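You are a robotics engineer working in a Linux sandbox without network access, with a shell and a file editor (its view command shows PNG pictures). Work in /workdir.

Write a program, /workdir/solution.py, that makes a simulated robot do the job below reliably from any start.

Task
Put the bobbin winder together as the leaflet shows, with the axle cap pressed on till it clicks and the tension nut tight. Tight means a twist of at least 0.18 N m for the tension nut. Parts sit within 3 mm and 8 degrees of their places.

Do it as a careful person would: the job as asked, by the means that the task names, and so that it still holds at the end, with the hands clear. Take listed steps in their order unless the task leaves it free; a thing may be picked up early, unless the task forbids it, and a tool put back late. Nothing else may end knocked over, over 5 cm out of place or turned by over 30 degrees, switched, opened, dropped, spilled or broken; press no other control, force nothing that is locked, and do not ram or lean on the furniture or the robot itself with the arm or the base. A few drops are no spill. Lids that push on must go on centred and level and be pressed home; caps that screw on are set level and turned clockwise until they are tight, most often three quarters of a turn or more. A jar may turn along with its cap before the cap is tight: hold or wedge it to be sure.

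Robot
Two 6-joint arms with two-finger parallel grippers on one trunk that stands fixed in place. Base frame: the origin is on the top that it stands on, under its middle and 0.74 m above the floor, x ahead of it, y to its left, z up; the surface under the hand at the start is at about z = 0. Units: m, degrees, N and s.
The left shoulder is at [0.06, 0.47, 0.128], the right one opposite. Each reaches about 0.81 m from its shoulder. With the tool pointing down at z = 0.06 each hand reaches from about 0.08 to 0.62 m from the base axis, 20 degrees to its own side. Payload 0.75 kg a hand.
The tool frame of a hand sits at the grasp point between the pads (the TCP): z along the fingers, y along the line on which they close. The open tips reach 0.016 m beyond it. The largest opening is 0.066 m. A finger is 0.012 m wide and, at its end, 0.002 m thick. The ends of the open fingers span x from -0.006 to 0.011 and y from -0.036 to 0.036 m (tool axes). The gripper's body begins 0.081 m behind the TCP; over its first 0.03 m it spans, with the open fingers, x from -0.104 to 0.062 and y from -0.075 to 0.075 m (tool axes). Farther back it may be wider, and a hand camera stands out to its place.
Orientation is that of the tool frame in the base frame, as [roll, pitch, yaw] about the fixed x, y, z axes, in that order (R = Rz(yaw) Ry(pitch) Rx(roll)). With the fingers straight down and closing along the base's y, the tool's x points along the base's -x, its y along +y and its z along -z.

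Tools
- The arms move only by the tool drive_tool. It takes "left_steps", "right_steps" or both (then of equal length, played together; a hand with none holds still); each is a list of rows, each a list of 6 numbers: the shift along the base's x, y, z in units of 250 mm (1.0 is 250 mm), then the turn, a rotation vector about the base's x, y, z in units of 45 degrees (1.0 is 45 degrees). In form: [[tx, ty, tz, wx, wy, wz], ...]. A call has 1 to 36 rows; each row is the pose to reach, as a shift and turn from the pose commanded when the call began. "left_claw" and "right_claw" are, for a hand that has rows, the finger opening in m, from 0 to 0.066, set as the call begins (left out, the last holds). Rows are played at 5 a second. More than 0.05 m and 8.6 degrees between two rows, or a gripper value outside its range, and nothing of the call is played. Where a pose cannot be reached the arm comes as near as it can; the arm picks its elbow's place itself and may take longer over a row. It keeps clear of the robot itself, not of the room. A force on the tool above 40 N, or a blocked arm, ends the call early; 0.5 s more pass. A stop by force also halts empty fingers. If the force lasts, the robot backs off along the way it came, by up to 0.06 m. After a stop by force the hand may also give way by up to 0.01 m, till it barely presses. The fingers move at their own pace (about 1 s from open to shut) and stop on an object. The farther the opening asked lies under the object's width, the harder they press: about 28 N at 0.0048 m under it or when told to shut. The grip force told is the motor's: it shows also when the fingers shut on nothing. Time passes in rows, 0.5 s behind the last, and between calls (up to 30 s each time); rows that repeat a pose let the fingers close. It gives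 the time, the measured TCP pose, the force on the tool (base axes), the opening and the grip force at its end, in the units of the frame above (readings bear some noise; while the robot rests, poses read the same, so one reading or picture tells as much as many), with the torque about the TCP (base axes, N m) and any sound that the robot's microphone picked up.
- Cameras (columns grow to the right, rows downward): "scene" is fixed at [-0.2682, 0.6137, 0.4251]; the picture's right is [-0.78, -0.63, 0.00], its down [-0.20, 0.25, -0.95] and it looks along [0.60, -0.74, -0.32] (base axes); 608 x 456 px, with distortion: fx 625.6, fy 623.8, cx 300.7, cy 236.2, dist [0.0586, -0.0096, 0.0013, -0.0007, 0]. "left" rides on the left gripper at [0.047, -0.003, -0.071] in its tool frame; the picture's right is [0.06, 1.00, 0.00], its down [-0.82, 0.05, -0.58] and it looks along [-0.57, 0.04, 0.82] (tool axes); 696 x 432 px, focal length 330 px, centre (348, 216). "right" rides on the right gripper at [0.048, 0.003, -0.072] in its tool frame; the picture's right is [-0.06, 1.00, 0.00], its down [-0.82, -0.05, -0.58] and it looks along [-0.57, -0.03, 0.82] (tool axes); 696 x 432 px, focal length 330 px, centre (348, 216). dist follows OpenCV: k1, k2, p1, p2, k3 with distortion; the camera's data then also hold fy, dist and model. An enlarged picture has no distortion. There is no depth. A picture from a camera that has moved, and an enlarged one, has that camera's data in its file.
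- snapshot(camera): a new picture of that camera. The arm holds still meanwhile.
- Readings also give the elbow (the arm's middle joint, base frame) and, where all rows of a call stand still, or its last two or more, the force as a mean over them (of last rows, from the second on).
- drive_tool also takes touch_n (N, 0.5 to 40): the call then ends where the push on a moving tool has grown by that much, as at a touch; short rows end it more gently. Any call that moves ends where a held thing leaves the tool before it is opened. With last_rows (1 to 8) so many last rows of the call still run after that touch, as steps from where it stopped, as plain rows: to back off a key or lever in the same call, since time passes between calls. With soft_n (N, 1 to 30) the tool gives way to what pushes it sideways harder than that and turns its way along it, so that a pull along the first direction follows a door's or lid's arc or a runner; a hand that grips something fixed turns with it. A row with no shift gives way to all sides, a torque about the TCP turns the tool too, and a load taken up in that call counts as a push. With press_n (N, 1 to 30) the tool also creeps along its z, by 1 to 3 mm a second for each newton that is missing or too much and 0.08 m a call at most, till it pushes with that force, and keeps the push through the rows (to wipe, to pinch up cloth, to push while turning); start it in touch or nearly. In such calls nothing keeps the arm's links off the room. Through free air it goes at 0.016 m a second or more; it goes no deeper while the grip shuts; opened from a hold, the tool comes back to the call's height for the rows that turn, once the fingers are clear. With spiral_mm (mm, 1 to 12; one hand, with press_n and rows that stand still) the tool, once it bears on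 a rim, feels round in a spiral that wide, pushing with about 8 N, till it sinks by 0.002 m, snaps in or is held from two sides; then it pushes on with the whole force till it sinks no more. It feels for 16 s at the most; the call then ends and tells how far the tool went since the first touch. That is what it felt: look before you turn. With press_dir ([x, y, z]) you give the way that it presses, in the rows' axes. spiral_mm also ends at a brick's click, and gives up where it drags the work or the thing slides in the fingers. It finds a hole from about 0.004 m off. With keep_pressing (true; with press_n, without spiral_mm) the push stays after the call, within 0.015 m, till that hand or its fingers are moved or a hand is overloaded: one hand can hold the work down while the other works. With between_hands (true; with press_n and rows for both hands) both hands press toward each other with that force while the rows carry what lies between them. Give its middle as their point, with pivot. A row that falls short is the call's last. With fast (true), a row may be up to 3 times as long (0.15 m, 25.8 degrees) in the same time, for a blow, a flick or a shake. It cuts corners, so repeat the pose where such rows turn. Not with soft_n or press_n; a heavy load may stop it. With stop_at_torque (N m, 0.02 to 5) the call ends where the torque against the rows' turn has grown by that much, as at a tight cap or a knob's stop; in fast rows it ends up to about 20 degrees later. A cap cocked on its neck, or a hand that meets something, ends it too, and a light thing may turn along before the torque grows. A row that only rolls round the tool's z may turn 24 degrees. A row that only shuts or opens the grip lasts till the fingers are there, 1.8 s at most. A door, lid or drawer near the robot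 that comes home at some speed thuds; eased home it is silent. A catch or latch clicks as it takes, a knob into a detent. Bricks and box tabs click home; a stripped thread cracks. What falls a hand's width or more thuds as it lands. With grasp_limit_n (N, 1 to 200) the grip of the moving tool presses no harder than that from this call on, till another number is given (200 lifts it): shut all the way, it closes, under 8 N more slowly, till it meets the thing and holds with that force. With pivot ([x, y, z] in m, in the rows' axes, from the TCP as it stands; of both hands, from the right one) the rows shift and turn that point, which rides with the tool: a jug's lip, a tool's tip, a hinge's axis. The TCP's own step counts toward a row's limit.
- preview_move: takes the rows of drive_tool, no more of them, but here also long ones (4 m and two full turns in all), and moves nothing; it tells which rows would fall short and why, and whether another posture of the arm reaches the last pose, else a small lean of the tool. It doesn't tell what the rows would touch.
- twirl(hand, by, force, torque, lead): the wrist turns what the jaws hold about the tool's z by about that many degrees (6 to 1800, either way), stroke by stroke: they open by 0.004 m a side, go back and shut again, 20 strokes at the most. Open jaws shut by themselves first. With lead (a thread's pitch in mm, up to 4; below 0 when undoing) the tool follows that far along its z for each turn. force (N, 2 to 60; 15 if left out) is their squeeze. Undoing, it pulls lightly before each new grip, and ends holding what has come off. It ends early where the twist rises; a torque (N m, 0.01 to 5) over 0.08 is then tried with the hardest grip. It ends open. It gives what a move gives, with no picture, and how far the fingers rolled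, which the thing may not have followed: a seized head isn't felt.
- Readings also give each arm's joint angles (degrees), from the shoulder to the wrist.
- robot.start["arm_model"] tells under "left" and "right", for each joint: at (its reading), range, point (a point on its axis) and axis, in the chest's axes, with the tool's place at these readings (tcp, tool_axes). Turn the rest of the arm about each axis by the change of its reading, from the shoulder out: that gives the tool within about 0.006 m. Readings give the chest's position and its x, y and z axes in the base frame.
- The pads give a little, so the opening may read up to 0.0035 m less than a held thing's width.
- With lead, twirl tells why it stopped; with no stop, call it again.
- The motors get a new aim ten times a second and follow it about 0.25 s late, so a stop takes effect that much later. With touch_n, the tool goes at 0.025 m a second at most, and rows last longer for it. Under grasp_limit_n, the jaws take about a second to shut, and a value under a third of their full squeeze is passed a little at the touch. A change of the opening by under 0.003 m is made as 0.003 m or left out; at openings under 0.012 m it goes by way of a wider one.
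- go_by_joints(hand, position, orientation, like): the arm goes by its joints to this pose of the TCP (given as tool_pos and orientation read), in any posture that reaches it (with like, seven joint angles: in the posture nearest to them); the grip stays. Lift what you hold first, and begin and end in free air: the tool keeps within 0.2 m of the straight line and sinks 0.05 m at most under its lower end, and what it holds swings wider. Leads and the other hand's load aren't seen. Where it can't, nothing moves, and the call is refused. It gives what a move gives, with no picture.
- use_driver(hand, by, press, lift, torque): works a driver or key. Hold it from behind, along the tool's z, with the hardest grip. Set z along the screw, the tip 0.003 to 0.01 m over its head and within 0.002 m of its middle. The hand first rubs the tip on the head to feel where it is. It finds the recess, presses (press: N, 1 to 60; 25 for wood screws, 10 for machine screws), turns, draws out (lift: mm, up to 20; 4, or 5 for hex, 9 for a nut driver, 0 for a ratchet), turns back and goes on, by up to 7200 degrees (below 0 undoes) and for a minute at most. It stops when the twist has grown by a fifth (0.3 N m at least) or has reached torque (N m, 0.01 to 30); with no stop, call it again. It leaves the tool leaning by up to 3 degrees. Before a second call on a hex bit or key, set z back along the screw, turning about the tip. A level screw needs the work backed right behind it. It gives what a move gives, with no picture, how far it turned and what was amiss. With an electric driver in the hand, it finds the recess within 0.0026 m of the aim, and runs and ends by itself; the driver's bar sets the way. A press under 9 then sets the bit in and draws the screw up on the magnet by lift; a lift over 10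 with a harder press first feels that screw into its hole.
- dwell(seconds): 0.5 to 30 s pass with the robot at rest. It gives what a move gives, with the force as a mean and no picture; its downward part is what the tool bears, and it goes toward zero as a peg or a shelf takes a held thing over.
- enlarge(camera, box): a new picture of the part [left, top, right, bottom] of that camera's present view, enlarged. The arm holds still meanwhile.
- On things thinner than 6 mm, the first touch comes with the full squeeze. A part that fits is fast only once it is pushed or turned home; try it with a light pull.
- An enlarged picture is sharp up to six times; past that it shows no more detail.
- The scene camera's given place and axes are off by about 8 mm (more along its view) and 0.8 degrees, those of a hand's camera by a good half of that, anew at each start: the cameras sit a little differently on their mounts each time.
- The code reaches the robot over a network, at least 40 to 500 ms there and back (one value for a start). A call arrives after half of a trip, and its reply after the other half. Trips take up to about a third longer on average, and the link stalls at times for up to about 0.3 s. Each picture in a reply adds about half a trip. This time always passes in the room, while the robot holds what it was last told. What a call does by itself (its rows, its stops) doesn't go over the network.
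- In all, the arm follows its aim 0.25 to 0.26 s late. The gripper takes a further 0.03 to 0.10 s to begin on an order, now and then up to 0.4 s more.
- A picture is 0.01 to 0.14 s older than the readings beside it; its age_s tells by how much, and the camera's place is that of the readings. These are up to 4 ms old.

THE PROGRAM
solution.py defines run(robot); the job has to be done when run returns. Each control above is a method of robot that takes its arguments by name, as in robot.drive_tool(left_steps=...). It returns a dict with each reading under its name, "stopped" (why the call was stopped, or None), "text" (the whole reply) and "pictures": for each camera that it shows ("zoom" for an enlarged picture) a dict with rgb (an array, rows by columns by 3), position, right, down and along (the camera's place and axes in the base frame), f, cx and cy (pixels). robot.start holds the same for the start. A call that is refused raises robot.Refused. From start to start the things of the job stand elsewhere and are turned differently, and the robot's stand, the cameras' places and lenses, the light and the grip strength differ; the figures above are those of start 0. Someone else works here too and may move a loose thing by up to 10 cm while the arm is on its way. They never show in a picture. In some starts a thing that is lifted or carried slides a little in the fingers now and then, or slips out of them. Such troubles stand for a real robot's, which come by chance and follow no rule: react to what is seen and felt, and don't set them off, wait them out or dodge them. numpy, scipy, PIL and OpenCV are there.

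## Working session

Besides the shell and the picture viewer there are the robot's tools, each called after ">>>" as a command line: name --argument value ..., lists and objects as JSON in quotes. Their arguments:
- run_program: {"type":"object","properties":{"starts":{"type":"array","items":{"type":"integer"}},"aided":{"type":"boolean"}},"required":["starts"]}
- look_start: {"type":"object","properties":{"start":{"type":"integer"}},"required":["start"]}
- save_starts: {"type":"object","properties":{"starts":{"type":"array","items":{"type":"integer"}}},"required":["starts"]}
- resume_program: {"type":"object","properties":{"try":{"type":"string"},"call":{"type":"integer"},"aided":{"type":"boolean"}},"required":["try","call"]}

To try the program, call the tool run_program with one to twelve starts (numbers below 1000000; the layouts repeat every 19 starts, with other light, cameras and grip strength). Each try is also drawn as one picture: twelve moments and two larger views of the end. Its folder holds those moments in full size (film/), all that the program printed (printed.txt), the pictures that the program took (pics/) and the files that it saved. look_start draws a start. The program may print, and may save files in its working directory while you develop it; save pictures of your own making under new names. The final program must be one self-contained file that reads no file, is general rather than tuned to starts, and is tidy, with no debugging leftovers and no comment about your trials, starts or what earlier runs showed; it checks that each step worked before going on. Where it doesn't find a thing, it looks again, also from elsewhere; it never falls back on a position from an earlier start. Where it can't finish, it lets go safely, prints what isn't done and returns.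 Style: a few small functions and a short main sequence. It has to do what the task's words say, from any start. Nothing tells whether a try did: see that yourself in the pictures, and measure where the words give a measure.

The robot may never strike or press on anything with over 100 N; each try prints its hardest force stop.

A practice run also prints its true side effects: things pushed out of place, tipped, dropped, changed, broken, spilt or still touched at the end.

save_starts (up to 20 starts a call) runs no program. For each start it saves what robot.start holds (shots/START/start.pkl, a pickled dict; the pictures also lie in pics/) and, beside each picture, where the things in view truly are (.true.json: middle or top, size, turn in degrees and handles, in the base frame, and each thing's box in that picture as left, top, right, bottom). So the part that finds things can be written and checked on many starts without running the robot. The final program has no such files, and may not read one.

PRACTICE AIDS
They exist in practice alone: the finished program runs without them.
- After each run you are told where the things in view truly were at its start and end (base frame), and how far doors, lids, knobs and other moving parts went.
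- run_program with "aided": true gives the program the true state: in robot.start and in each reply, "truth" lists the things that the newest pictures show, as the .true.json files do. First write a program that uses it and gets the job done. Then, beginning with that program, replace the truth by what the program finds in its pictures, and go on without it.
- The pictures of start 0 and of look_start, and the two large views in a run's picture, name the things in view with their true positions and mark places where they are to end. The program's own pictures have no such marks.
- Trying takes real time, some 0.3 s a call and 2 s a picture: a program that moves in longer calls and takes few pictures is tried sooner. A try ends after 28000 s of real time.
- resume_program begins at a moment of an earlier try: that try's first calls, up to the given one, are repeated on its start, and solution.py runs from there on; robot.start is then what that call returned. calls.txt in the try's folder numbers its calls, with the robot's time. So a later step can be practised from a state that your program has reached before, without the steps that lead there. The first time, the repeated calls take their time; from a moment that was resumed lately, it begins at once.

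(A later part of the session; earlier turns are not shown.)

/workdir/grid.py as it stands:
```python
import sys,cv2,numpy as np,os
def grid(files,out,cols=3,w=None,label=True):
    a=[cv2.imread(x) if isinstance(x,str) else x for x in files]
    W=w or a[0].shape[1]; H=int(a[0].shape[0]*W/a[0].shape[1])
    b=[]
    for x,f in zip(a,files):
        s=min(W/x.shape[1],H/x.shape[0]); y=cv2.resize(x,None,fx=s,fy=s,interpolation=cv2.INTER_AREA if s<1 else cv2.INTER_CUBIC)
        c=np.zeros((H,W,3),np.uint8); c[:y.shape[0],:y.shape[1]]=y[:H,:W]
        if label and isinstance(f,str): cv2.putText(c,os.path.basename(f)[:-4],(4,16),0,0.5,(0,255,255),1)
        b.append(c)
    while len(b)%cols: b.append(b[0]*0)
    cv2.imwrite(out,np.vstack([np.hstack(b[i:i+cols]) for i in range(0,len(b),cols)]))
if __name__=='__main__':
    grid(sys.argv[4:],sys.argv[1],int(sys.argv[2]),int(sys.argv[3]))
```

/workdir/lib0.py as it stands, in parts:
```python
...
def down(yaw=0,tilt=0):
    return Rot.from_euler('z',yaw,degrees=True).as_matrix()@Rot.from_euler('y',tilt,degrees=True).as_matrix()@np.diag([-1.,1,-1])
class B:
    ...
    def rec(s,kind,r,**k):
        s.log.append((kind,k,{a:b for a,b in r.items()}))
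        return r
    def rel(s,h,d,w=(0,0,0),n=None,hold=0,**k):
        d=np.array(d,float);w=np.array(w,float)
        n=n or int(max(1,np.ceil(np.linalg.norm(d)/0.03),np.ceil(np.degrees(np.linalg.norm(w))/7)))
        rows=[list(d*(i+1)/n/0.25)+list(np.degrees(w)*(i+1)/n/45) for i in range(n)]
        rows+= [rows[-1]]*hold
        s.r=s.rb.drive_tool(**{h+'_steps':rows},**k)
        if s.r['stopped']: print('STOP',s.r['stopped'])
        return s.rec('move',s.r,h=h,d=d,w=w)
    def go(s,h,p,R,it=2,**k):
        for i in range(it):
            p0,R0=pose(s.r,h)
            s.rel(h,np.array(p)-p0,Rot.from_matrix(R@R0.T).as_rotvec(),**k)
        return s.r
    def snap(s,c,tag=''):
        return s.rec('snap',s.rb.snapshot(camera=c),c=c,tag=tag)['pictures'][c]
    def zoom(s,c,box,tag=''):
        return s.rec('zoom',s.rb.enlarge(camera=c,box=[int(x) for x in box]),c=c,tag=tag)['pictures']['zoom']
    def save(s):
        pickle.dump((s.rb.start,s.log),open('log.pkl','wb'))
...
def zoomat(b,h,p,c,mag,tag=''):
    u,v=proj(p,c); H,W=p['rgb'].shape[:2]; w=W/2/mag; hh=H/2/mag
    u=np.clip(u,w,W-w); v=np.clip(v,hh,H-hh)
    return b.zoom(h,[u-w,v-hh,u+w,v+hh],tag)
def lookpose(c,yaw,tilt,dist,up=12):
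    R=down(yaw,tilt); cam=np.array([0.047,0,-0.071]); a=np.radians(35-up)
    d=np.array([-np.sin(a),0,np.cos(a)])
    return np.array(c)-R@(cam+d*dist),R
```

View /workdir/v/a.png

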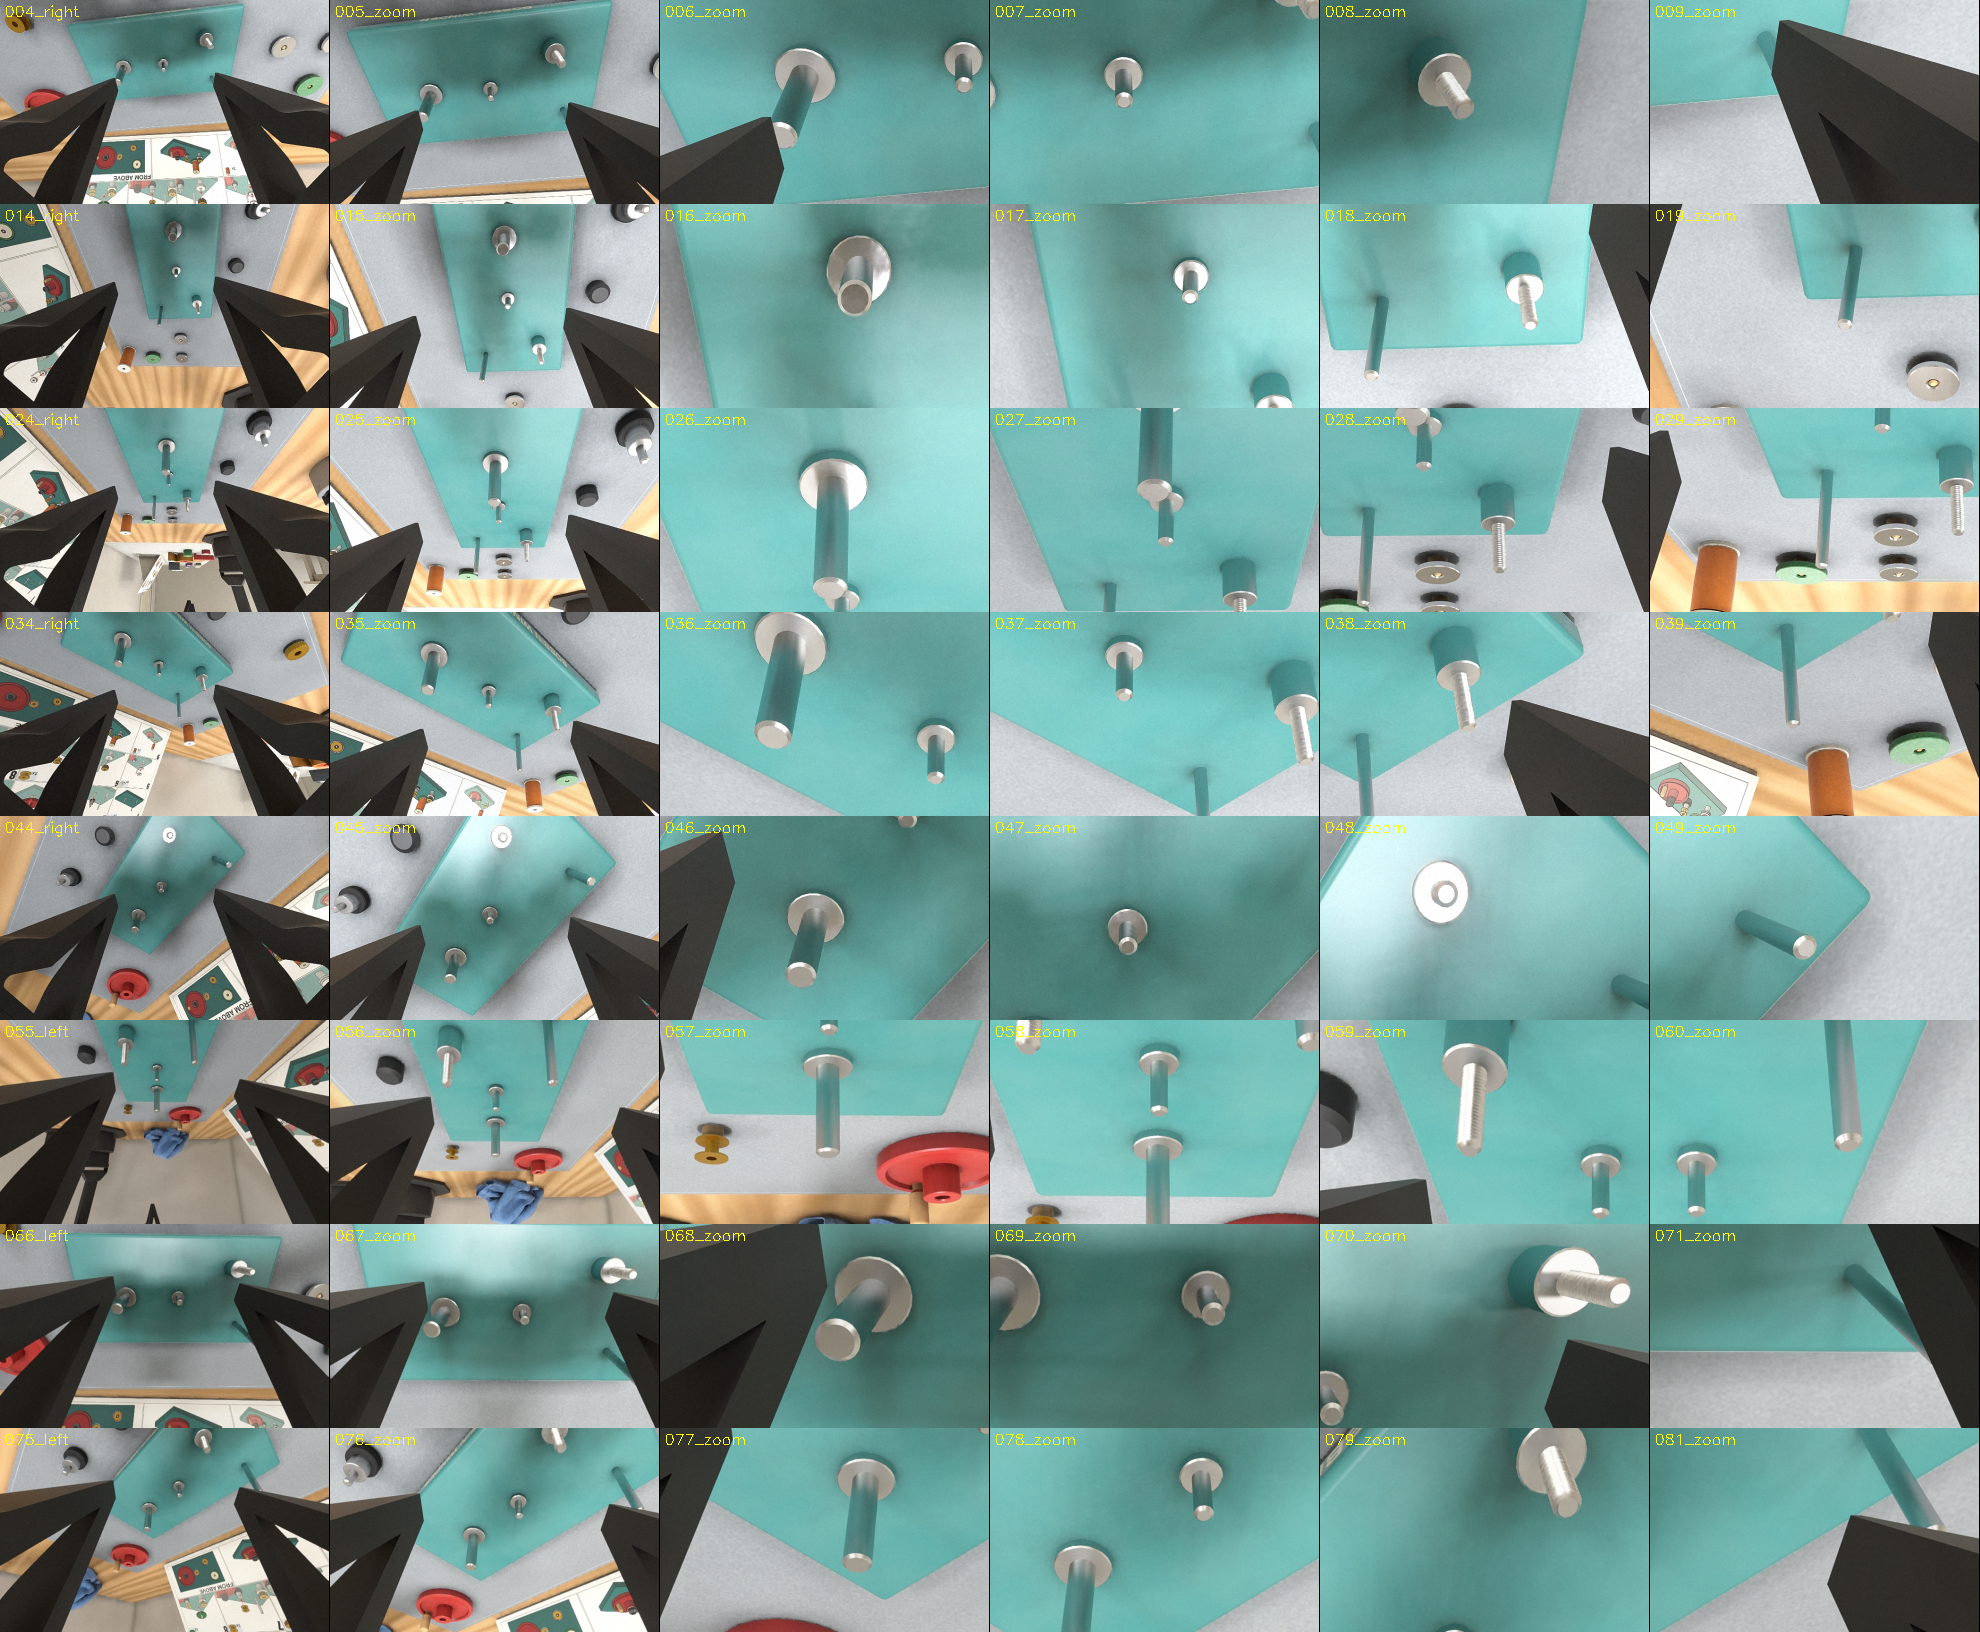

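```bash
cd /workdir; cat > eng0.py <<'E'
import numpy as np, cv2, pickle
from scipy.spatial.transform import Rotation as Rot
from scipy.ndimage import gaussian_filter1d
def unit(v): return v/np.maximum(np.linalg.norm(v,axis=-1,keepdims=True),1e-12)
class View:
    def __init__(s,p):
        s.rgb=p['rgb']; s.f=p['f']; s.c=np.array([p['cx'],p['cy']])-0.5; s.eye=np.array(p['position'],float)
        u,_,vt=np.linalg.svd(np.array([p['right'],p['down'],p['along']])); s.R=u@vt
        s.im=cv2.GaussianBlur(s.rgb.astype(np.float32),(0,0),0.7)
        s.h,s.w=s.rgb.shape[:2]
        r,g,b=s.im.transpose(2,0,1)
        s.teal=(g-r)/(g.mean()*0+cv2.GaussianBlur(g,(0,0),6)+30)
        s.dark=cv2.dilate(cv2.erode(((s.im.max(2)<75)&(g-r<12)).astype(np.uint8),np.ones((5,5))),np.ones((13,13)))>0
    def px(s,P):
        q=(P-s.eye)@s.R.T
        return s.c+s.f*q[...,:2]/np.maximum(q[...,2:],1e-3)
def circle(c,r,n):
    a=np.arange(n)*2*np.pi/n; O=np.stack([np.cos(a),np.sin(a),0*a],1)
    return np.array(c)+r*O, np.stack([-O[:,1],O[:,0],0*a],1), O
def side(a,b,r,eye,n,out):
    a=np.array(a,float);b=np.array(b,float); t=unit(b-a); P=a+(b-a)*((np.arange(n)+.5)/n)[:,None]
    e=eye-a; e=e-t*(e@t); d=np.linalg.norm(e); e/=d; m=np.cross(t,e)
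    if np.isscalar(out): m=m*out
    elif m@out<0: m=-m
    o=e*r/d+m*np.sqrt(max(1-(r/d)**2,0))
    return P+r*o,np.tile(t,(n,1)),np.tile(o,(n,1))
def hidden(P,eye,cyls):
    D=eye-P; h=np.zeros(len(P),bool); dz=np.where(abs(D[:,2])<1e-9,1e-9,D[:,2])
    for x,y,r,z0,z1 in cyls:
        t0=(z0-P[:,2])/dz; t1=(z1-P[:,2])/dz; lo=np.maximum(np.minimum(t0,t1),0); hi=np.minimum(np.maximum(t0,t1),1)
        q=P[:,:2]-[x,y]; t=np.clip(-(q*D[:,:2]).sum(1)/np.maximum((D[:,:2]**2).sum(1),1e-12),lo,hi)
        h|=(hi>lo)&(np.linalg.norm(q+t[:,None]*D[:,:2],axis=1)<r)
    return h
def normals(v,P,T,O):
    p=v.px(P); t=unit(v.px(P+1e-4*T)-p); n=np.stack([-t[:,1],t[:,0]],1)
    s=np.sign(((v.px(P+1e-4*O)-p)*n).sum(1)); return p,n*s[:,None]
def profiles(img,p,n,L,step=0.5):
    k=np.arange(-L-3,L+3+1e-6,step); q=(p[:,None]+k[None,:,None]*n[:,None]).astype(np.float32)
    return k,cv2.remap(img,q[...,0],q[...,1],cv2.INTER_LINEAR,borderMode=cv2.BORDER_REPLICATE)
def peak(k,g,L,pref=1.5):
    w=np.exp(-0.5*(k/(L*pref))**2)*(abs(k)<=L)
    ismax=(g>=np.roll(g,1,1))&(g>np.roll(g,-1,1))
    i=np.clip((g*w*ismax).argmax(1),1,len(k)-2); j=np.arange(len(g)); a,b,c=g[j,i-1],g[j,i],g[j,i+1]
    d=np.clip(0.5*(a-c)/np.minimum(a-2*b+c,-1e-9),-.5,.5)
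    return k[i]+d*(k[1]-k[0]), b*ismax[j,i]*(abs(k[i])<=L)
def load(run):
    import glob
    return pickle.load(open(glob.glob(f'runs/{run}*/log.pkl')[0],'rb'))
def draw(v,pts,scale=2,col=(0,0,255),im=None):
    if im is None: im=cv2.resize(v.rgb[...,::-1],None,fx=scale,fy=scale,interpolation=cv2.INTER_CUBIC)
    for p in pts:
        if np.all(abs(p)<3000): cv2.circle(im,tuple(((p+.5)*scale*16-8).astype(int)),16,col,-1,cv2.LINE_AA,4)
    return im
E
cat > mbase.py <<'E'
from eng0 import *
from scipy.optimize import least_squares
from grid import grid
st,log=load('008')
groups=[]
for k,a,r in log:
    if k=='snap': groups.append([])
    if k!='move': groups[-1].append(View(list(r['pictures'].values())[0]))
D=dict(rho=2.,H=18.,W=62.5, ax=50.,ay=0.,ar=10.,ah=4.,apr=5.,at=42., sx=-7.,sy=0.,sr=7.,sh=4.,spr=3.,st=20., nx=-62.,ny=-31.,nr=9.,nh=18.,npr=3.,nt=42., px=-78.,py=31.,ppr=3.,pt=52.)
def model(D,eye,pins=True):
    eye=eye*1000; E=[]; rho=D['rho']; a,b=110-rho,D['W']-rho
    for i,(A,Bb,o) in enumerate((((-a+3,b),(a-3,b),(0,1)),((-a+3,-b),(a-3,-b),(0,-1)),((a,-b+3),(a,b-3),(1,0)),((-a,-b+3),(-a,b-3),(-1,0)))):
        near=(eye[:2]-A)@o>rho; z=-D['H']+rho if near else -rho
        E.append(side((*A,z),(*Bb,z),rho,eye,60 if i<2 else 36,np.array([*o,-1 if near else 1]))+(1,0 if not near else 1))
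    cyl=[]
    for j,c in enumerate('asnp'):
        x,y=D[c+'x'],D[c+'y']
        cyl.append((x,y,D[c+'pr']+1,0,D[c+'t']-2))
        if not pins: continue
        if c!='p': E.append(circle((x,y,D[c+'h']),D[c+'r'],40)+(-1,2+j))
        E.append(circle((x,y,D[c+'t']),D[c+'pr']-0.3,24)+(-1,6+j))
    P=np.vstack([e[0] for e in E]); T=np.vstack([e[1] for e in E]); O=np.vstack([e[2] for e in E]); pol=np.concatenate([[e[3]]*len(e[0]) for e in E]); lab=np.concatenate([[e[4]]*len(e[0]) for e in E])
    return P/1000,T,O,pol,lab,~hidden(P,eye,cyl)
def place(x): return Rot.from_rotvec(x[3:]).as_matrix(),x[:3]
def match(v,x,D,L,pins):
    R,t=place(x); P,T,O,pol,lab,vis=model(D,(v.eye-t)@R,pins)
    p,n=normals(v,P@R.T+t,T@R.T,O@R.T)
    k,pr=profiles(v.teal,p,n,L); g=-gaussian_filter1d(pr,2,axis=1,order=1)*pol[:,None]*2
    d,s=peak(k,g,L); q=p+d[:,None]*n
    ok=vis&(s>0.012)&(q[:,0]>3)&(q[:,0]<v.w-4)&(q[:,1]>3)&(q[:,1]<v.h-4)
    qi=np.clip(q,0,[v.w-1,v.h-1]).astype(int); ok&=~v.dark[qi[:,1],qi[:,0]]
    return ok,q,n,lab
def res(v,x,D,m,pins):
    ok,q,n,lab=m; R,t=place(x); P=model(D,(v.eye-t)@R,pins)[0]
    return ((v.px(P@R.T+t)-q)*n).sum(1)[ok]
if __name__=='__main__':
    X=[]; ims=[]
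    for g in groups:
        x=np.array([0.292,-0.022,0.026,0,0,-np.pi/2]); x0=x.copy()
        for L in (50,40,25,15,8,4):
            ms=[match(v,x,D,L,False) for v in g[:2]]
            x=least_squares(lambda x:np.concatenate([res(v,x,D,m,False) for v,m in zip(g,ms)]+[(x-x0)*[100,100,100,20,20,20]]),x,loss='cauchy',f_scale=L/5,x_scale=[1,1,1,5,5,5]).x
        X.append(x); print(np.round(x[:3]*1000,1),np.round(np.degrees(Rot.from_rotvec(x[3:]).as_euler('xyz')),2))
        R,t=place(x); v=g[1]; m=model(D,(v.eye-t)@R); ims.append(draw(v,v.px(m[0]@R.T+t)[m[5]],1))
    grid(ims,'v/a.png',3,640); pickle.dump(X,open('X.pkl','wb'))
E
python3 mbase.py
```

```text
[291.7 -31.6  12.2] [ -6.86  -0.42 -87.52]
[277.1 -25.3  16.6] [ -4.98  -0.25 -87.41]
[287.7 -14.   25. ] [ -2.53   1.03 -88.69]
[298.5 -33.3   8.1] [ -6.23  -1.98 -89.21]
[289.4 -32.4  16.6] [ -4.29   0.54 -87.22]
[288.6 -16.7  19.2] [  4.91   0.98 -89.92]
[282.7  -7.6  34.4] [ -0.68   1.52 -88.15]
[293.7  -3.5  21.3] [ -0.82   1.06 -87.99]
```

View /workdir/v/a.png

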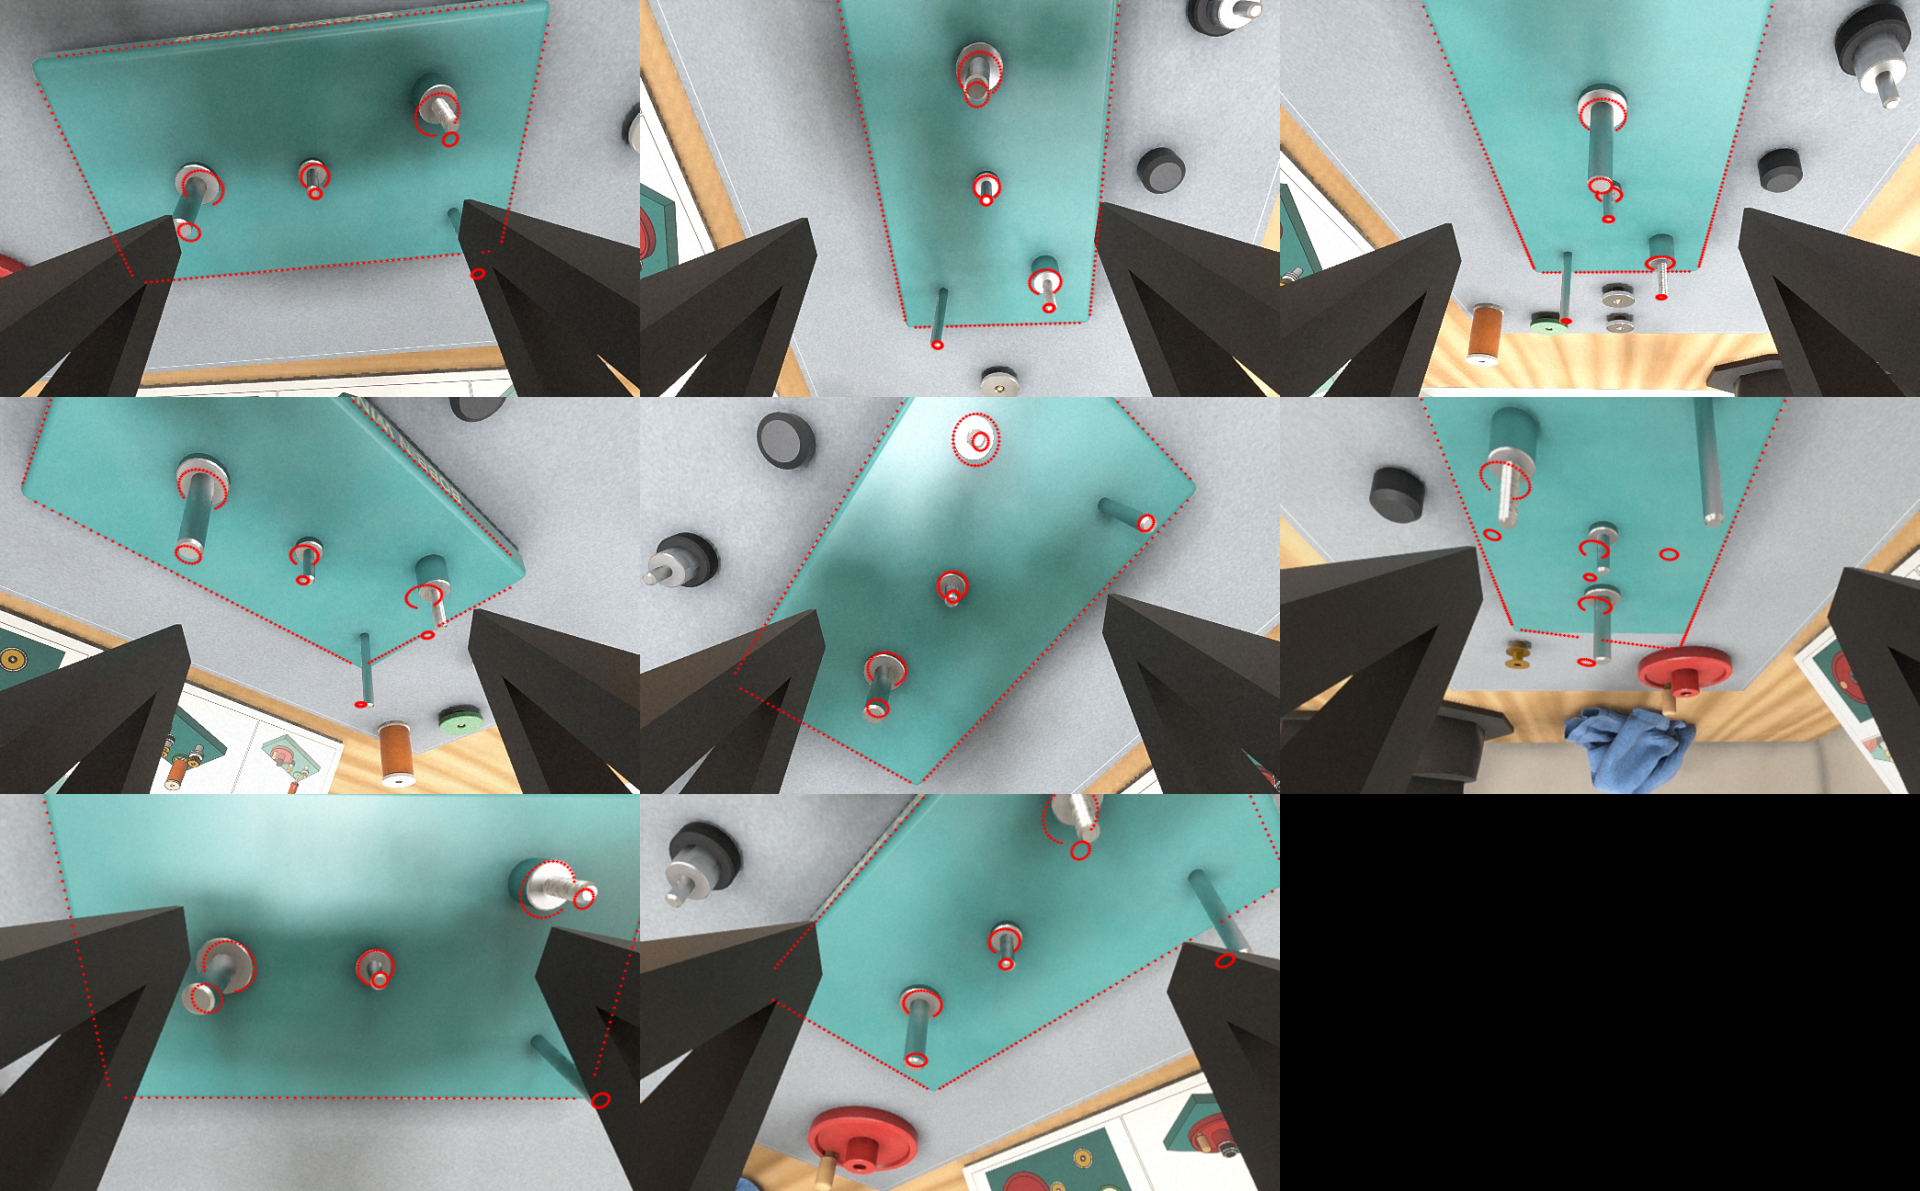

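```bash
cd /workdir; cat > mbase2.py <<'E'
from mbase import *
X=pickle.load(open('X.pkl','rb'))
X[5]=X[7].copy()
def fitpose(g,x,Ls):
    x0=x.copy()
    for L in Ls:
        ms=[match(v,x,D,max(3,L*v.f/500),True) for v in g]
        for m in ms: m[0][m[3]==1]=False
        x=least_squares(lambda x:np.concatenate([res(v,x,D,m,True)*(500/v.f)**.5 for v,m in zip(g,ms)]+[(x-x0)*[10,10,10,2,2,2]]),x,loss='cauchy',f_scale=L/4,x_scale=[1,1,1,5,5,5]).x
    return x
X=[fitpose(g,x,(20,14,10,7,5,3)) for g,x in zip(groups,X)]
keys=[k for k in D if k not in('H','rho')]
for L in (4,3,2):
    MS=[[match(v,x,D,max(3,L*v.f/500),True) for v in g] for g,x in zip(groups,X)]
    for ms in MS:
        for m in ms: m[0][m[3]==1]=False
    def F(z):
        d=dict(D); d.update(zip(keys,z[:len(keys)])); xs=z[len(keys):].reshape(-1,6)
        return np.concatenate([res(v,x,d,m,True) for g,x,ms in zip(groups,xs,MS) for v,m in zip(g,ms)])
    z=np.r_[[D[k] for k in keys],np.ravel(X)]
    s=least_squares(F,z,loss='cauchy',f_scale=0.7,x_scale=np.r_[np.ones(len(keys)),np.tile([.001]*3+[.005]*3,len(X))],max_nfev=12)
    D.update(zip(keys,s.x[:len(keys)])); X=list(s.x[len(keys):].reshape(-1,6))
    print({k:round(float(v),2) for k,v in D.items()},np.median(abs(s.fun)))
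ims=[]
for g,x in zip(groups,X):
    print(np.round(x[:3]*1000,1),np.round(np.degrees(Rot.from_rotvec(x[3:]).as_euler('xyz')),2))
for gi,vi in ((0,1),(2,2),(3,4),(5,4),(5,5),(4,5)):
    R,t=place(X[gi]); v=groups[gi][vi]; m=model(D,(v.eye-t)@R); ims.append(draw(v,v.px(m[0]@R.T+t)[m[5]],1))
grid(ims,'v/a.png',3,640); pickle.dump((X,D),open('X2.pkl','wb'))
E
time python3 mbase2.py
```

```text
{'rho': 2.0, 'H': 18.0, 'W': 62.28, 'ax': 52.07, 'ay': 0.02, 'ar': 10.92, 'ah': 4.0, 'apr': 5.3, 'at': 43.79, 'sx': -6.16, 'sy': 0.06, 'sr': 7.02, 'sh': 3.96, 'spr': 3.24, 'st': 22.62, 'nx': -62.45, 'ny': -32.15, 'nr': 7.96, 'nh': 18.1, 'npr': 2.89, 'nt': 41.82, 'px': -78.44, 'py': 31.9, 'ppr': 3.14, 'pt': 51.99} 0.20998643382134902
{'rho': 2.0, 'H': 18.0, 'W': 62.26, 'ax': 52.17, 'ay': 0.02, 'ar': 10.99, 'ah': 4.07, 'apr': 5.38, 'at': 43.98, 'sx': -6.08, 'sy': 0.06, 'sr': 7.02, 'sh': 4.07, 'spr': 3.37, 'st': 22.8, 'nx': -62.33, 'ny': -32.09, 'nr': 8.05, 'nh': 18.23, 'npr': 3.32, 'nt': 41.57, 'px': -78.36, 'py': 32.18, 'ppr': 3.35, 'pt': 52.02} 0.20261162026686638
{'rho': 2.0, 'H': 18.0, 'W': 62.25, 'ax': 52.17, 'ay': 0.03, 'ar': 10.99, 'ah': 4.06, 'apr': 5.38, 'at': 43.98, 'sx': -6.07, 'sy': 0.06, 'sr': 7.02, 'sh': 4.06, 'spr': 3.37, 'st': 22.79, 'nx': -62.33, 'ny': -32.09, 'nr': 8.05, 'nh': 18.22, 'npr': 3.36, 'nt': 41.44, 'px': -78.36, 'py': 32.18, 'ppr': 3.36, 'pt': 52.01} 0.19939469941753224
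[289.1 -31.8  13.6] [ -4.58  -0.28 -87.45]
[277.1 -26.3  17.6] [ -4.88  -0.17 -87.43]
[287.8 -16.4  25.8] [ -2.49   1.27 -88.68]
[294.  -33.2   9.8] [ -3.33  -1.95 -89.12]
[289.4 -32.6  16.9] [ -3.93   0.74 -87.18]
[292.3  -5.3  19.2] [ -2.54   0.81 -89.87]
[282.3  -7.4  35. ] [ -0.35   1.53 -88.17]
[290.    1.   25.8] [ -0.84   0.97 -88.05]
real	1m9.617s
user	1m13.971s
sys	0m0.396s
```

View /workdir/v/a.png

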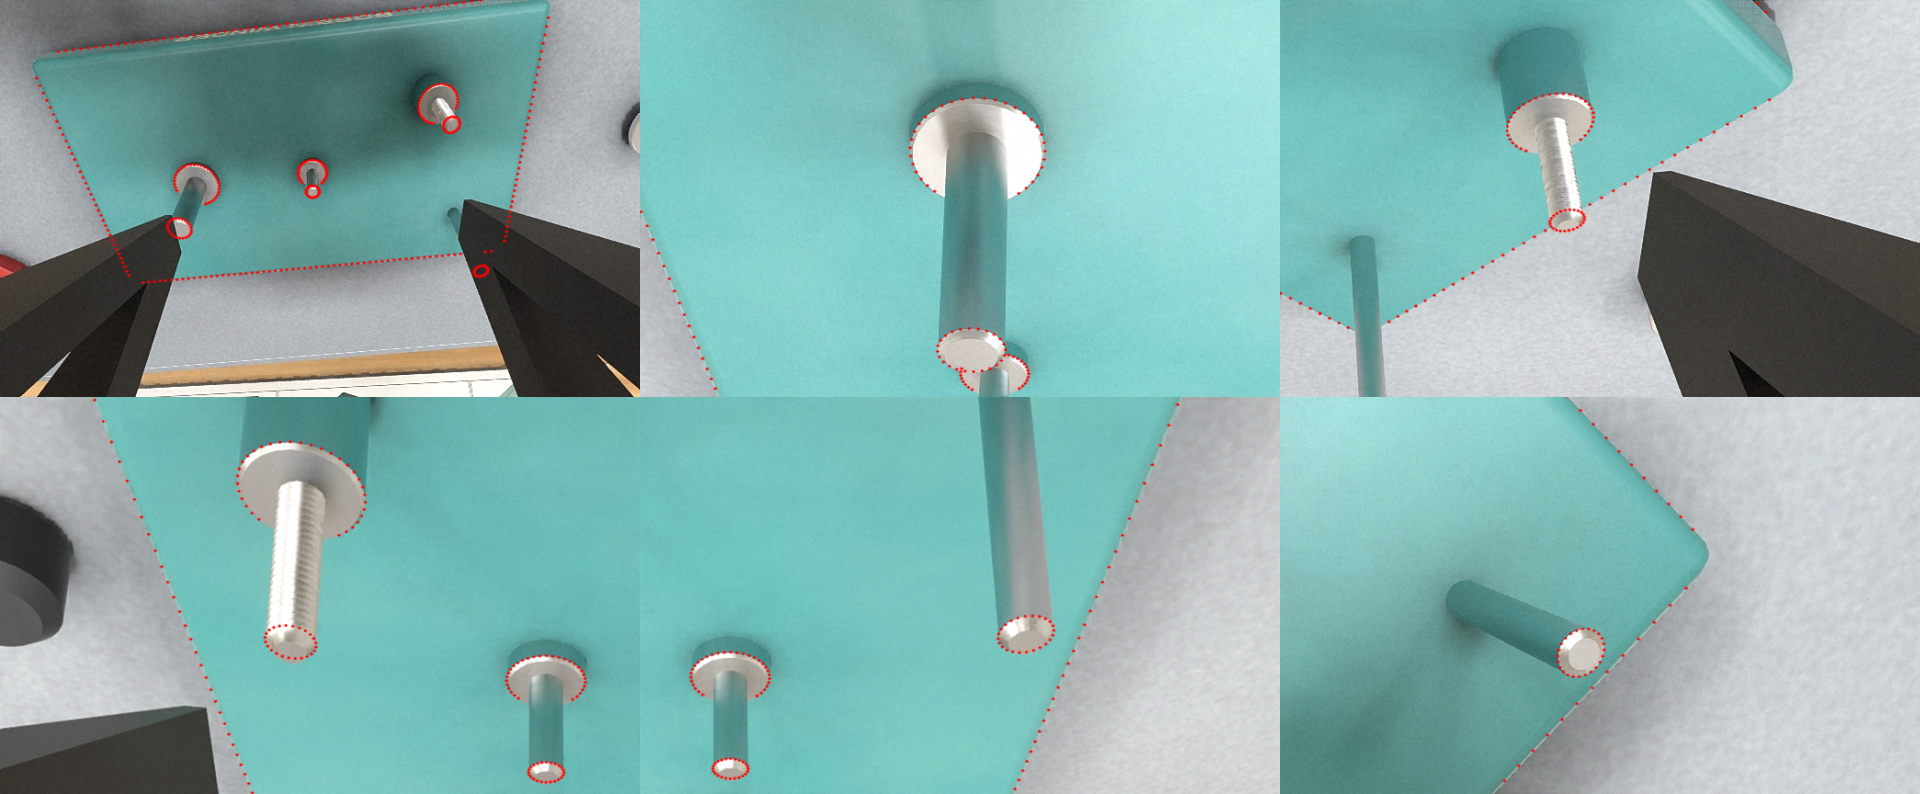

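```bash
cd /workdir
cat lib0.py - > solution.py <<'E'
def run(robot):
    b=B(robot)
    T={t['name']:t for t in robot.start['truth']}
    b.go('left',[0.25,0.3,0.25],down(),1)
    for h,names in (('right',['crank wheel','tyred spindle','brass bobbin','axle cap']),('left',['tension disc','spool felt','thread spool','tension nut'])):
        s=1 if h=='right' else -1
        for n in names:
            for yaw,tilt,dist in ((0,0,.15),(s*70,-38,.2),(s*30,10,.15)):
                c=np.array(([t for t in b.r['truth'] if t['name']==n] or [T[n]])[0]['centre'])
                if n=='crank wheel' and tilt<-30: yaw=0
                if n=='thread spool': dist+=0.02
                p,R=lookpose(c,yaw,tilt,dist)
                if tilt<-30 and p[2]<0.1: p[2]=0.1
                b.go(h,[p[0],p[1],max(p[2],0.15)],R,1)
                b.go(h,p,R,2)
                pic=b.snap(h,n)
                zoomat(b,h,pic,c,{'crank wheel':1.5,'thread spool':2.2}.get(n,2.8),n)
                b.rel(h,[0,0,max(0.01,0.15-p[2])])
        b.go(h,[0.28,-0.3 if h=='right' else .3,0.25],down(),1)
    b.save()
E
```

```text
(no output)
```

>>> run_program --starts '[17]' --aided true

```text
start 17: the program ran to its end; ended at 137 s after 147 calls; force stops 0; side effects: none; picture: runs/009_start17/film.png
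truly, at the start (base frame, m): winder base middle [0.292, -0.072, 0.042], turned -90.0 degrees; crank wheel middle [0.363, -0.245, 0.027], turned 94.0 degrees; tyred spindle middle [0.195, -0.085, 0.027], turned -158.0 degrees; brass bobbin middle [0.222, -0.242, 0.02], turned -90.0 degrees; tension disc middle [0.292, 0.178, 0.016], turned -90.0 degrees; tension disc middle [0.292, 0.108, 0.016], turned -90.0 degrees; spool felt middle [0.367, 0.178, 0.017], turned -90.0 degrees; thread spool middle [0.419, -0.048, 0.034], turned 59.0 degrees; axle cap middle [0.196, -0.042, 0.014], turned -9.0 degrees; tension nut middle [0.269, 0.225, 0.014], turned -98.0 degrees; bobbin winder board middle [0.292, -0.072, 0.009], turned -90.0 degrees; bobbin winder leaflet middle [0.579, -0.096, 0.133], turned -89.0 degrees
truly, at the end (base frame, m): winder base middle [0.292, -0.072, 0.042], turned -90.0 degrees; crank wheel middle [0.363, -0.245, 0.027], turned 94.0 degrees; tyred spindle middle [0.195, -0.085, 0.027], turned -158.0 degrees; brass bobbin middle [0.222, -0.242, 0.02], turned -90.0 degrees; tension disc middle [0.292, 0.178, 0.016], turned -90.0 degrees; tension disc middle [0.292, 0.108, 0.016], turned -90.0 degrees; spool felt middle [0.367, 0.178, 0.017], turned -90.0 degrees; thread spool middle [0.419, -0.048, 0.034], turned 59.0 degrees; axle cap middle [0.196, -0.042, 0.014], turned -9.0 degrees; tension nut middle [0.269, 0.225, 0.014], turned -98.0 degrees; blue toddler t-shirt middle [0.339, -0.556, 0.032], its own corners (two of the hem, then the upper outer ends) [[0.418, -0.551, 0.001], [0.346, -0.56, 0.001], [0.29, -0.458, 0.001], [0.394, -0.633, 0.001]], the middle of its top edge [0.255, -0.533, 0.005], 20% lying open; bobbin winder board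 middle [0.292, -0.072, 0.009], turned -90.0 degrees; bobbin winder leaflet middle [0.579, -0.096, 0.133], turned -89.0 degrees
```

```bash
cd /workdir; python3 grid.py v/a.png 6 330 $(ls runs/009*/pics/*zoom.png | sort)
```

```text
(no output)
```

View /workdir/v/a.png

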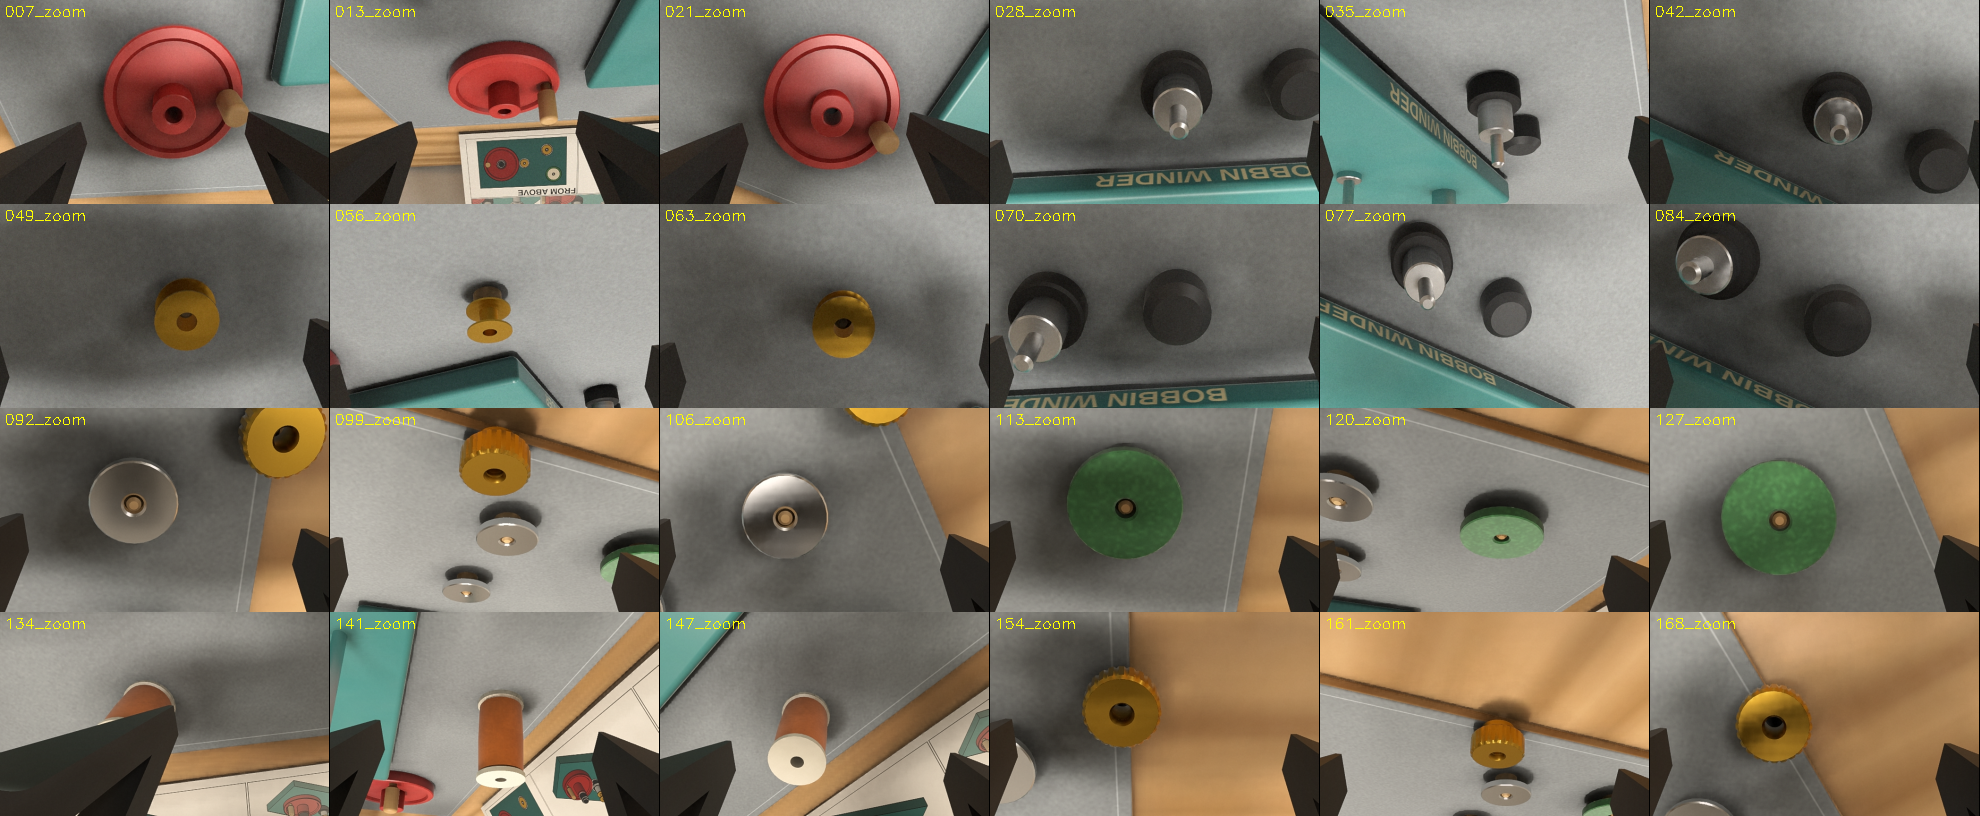

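```bash
cd /workdir; cat lib0.py - > solution.py <<'E'
def run(robot):
    b=B(robot)
    b.go('left',[0.25,0.3,0.25],down(),1)
    h='right'
    b.go(h,[0.3,-0.03,0.13],down(),2)
    for g in (0.066,0.045,0.03,0.016,0.0):
        b.rel(h,[0,0,0],hold=5,right_claw=g); b.snap(h,'gap'); b.zoom(h,[174,60,522,276],'gap')
    b.rel(h,[0,0,0],hold=5,right_claw=0.066)
    b.go(h,[0.28,-0.03,0.12],down(),2)
    b.snap(h,'step')
    for ax in (1,0,2):
        for s in [2]*6+[-2]*8+[2]*2:
            d=np.zeros(3); d[ax]=s/1000
            b.rel(h,d); b.snap(h,'step')
    def shake(d,amp,n=10):
        rows=[]
        for i in range(n):
            a=amp*(1-i/n)*(-1)**i
            rows.append(list((np.array(d)+a*np.array([1,1,1]))/0.25)+[0,0,0])
        rows.append(list(np.array(d)/0.25)+[0,0,0])
        b.r=robot.drive_tool(right_steps=rows); b.rec('move',b.r,h=h,d=np.array(d),w=np.zeros(3))
    for d in ([0,0,0],[0,0,0],[0,.001,0],[0,.001,0],[0,-.001,0],[.001,0,0],[-.001,0,0],[0,0,-.001],[0,0,0.001]):
        shake(d,0.012,14); b.snap(h,'shake')
    b.save()
E
```

```text
(no output)
```

>>> run_program --starts '[3]' --aided true

```text
start 3: the program ran to its end; ended at 95 s after 136 calls; force stops 0; side effects: none; picture: runs/010_start3/film.png
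truly, at the start (base frame, m): winder base middle [0.292, -0.022, 0.042], turned -90.0 degrees; crank wheel middle [0.372, -0.238, 0.027], turned -110.0 degrees; tyred spindle middle [0.183, -0.088, 0.027], turned -105.0 degrees; brass bobbin middle [0.222, -0.192, 0.02], turned -90.0 degrees; tension disc middle [0.292, 0.228, 0.016], turned -90.0 degrees; tension disc middle [0.292, 0.158, 0.016], turned -90.0 degrees; spool felt middle [0.367, 0.228, 0.017], turned -90.0 degrees; thread spool middle [0.426, 0.203, 0.034], turned 70.0 degrees; axle cap middle [0.197, -0.011, 0.014], turned -30.0 degrees; tension nut middle [0.153, 0.124, 0.014], turned -60.0 degrees; bobbin winder board middle [0.292, -0.022, 0.009], turned -90.0 degrees; bobbin winder leaflet middle [0.577, -0.017, 0.133], turned -92.0 degrees
truly, at the end (base frame, m): winder base middle [0.292, -0.022, 0.042], turned -90.0 degrees; crank wheel middle [0.372, -0.238, 0.027], turned -110.0 degrees; tyred spindle middle [0.183, -0.088, 0.027], turned -105.0 degrees; tension disc middle [0.292, 0.228, 0.016], turned -90.0 degrees; tension disc middle [0.292, 0.158, 0.016], turned -90.0 degrees; spool felt middle [0.367, 0.228, 0.017], turned -90.0 degrees; thread spool middle [0.426, 0.203, 0.034], turned 70.0 degrees; axle cap middle [0.197, -0.011, 0.014], turned -30.0 degrees; tension nut middle [0.153, 0.124, 0.014], turned -60.0 degrees; bobbin winder board middle [0.292, -0.022, 0.009], turned -90.0 degrees; bobbin winder leaflet middle [0.577, -0.017, 0.133], turned -92.0 degrees
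```

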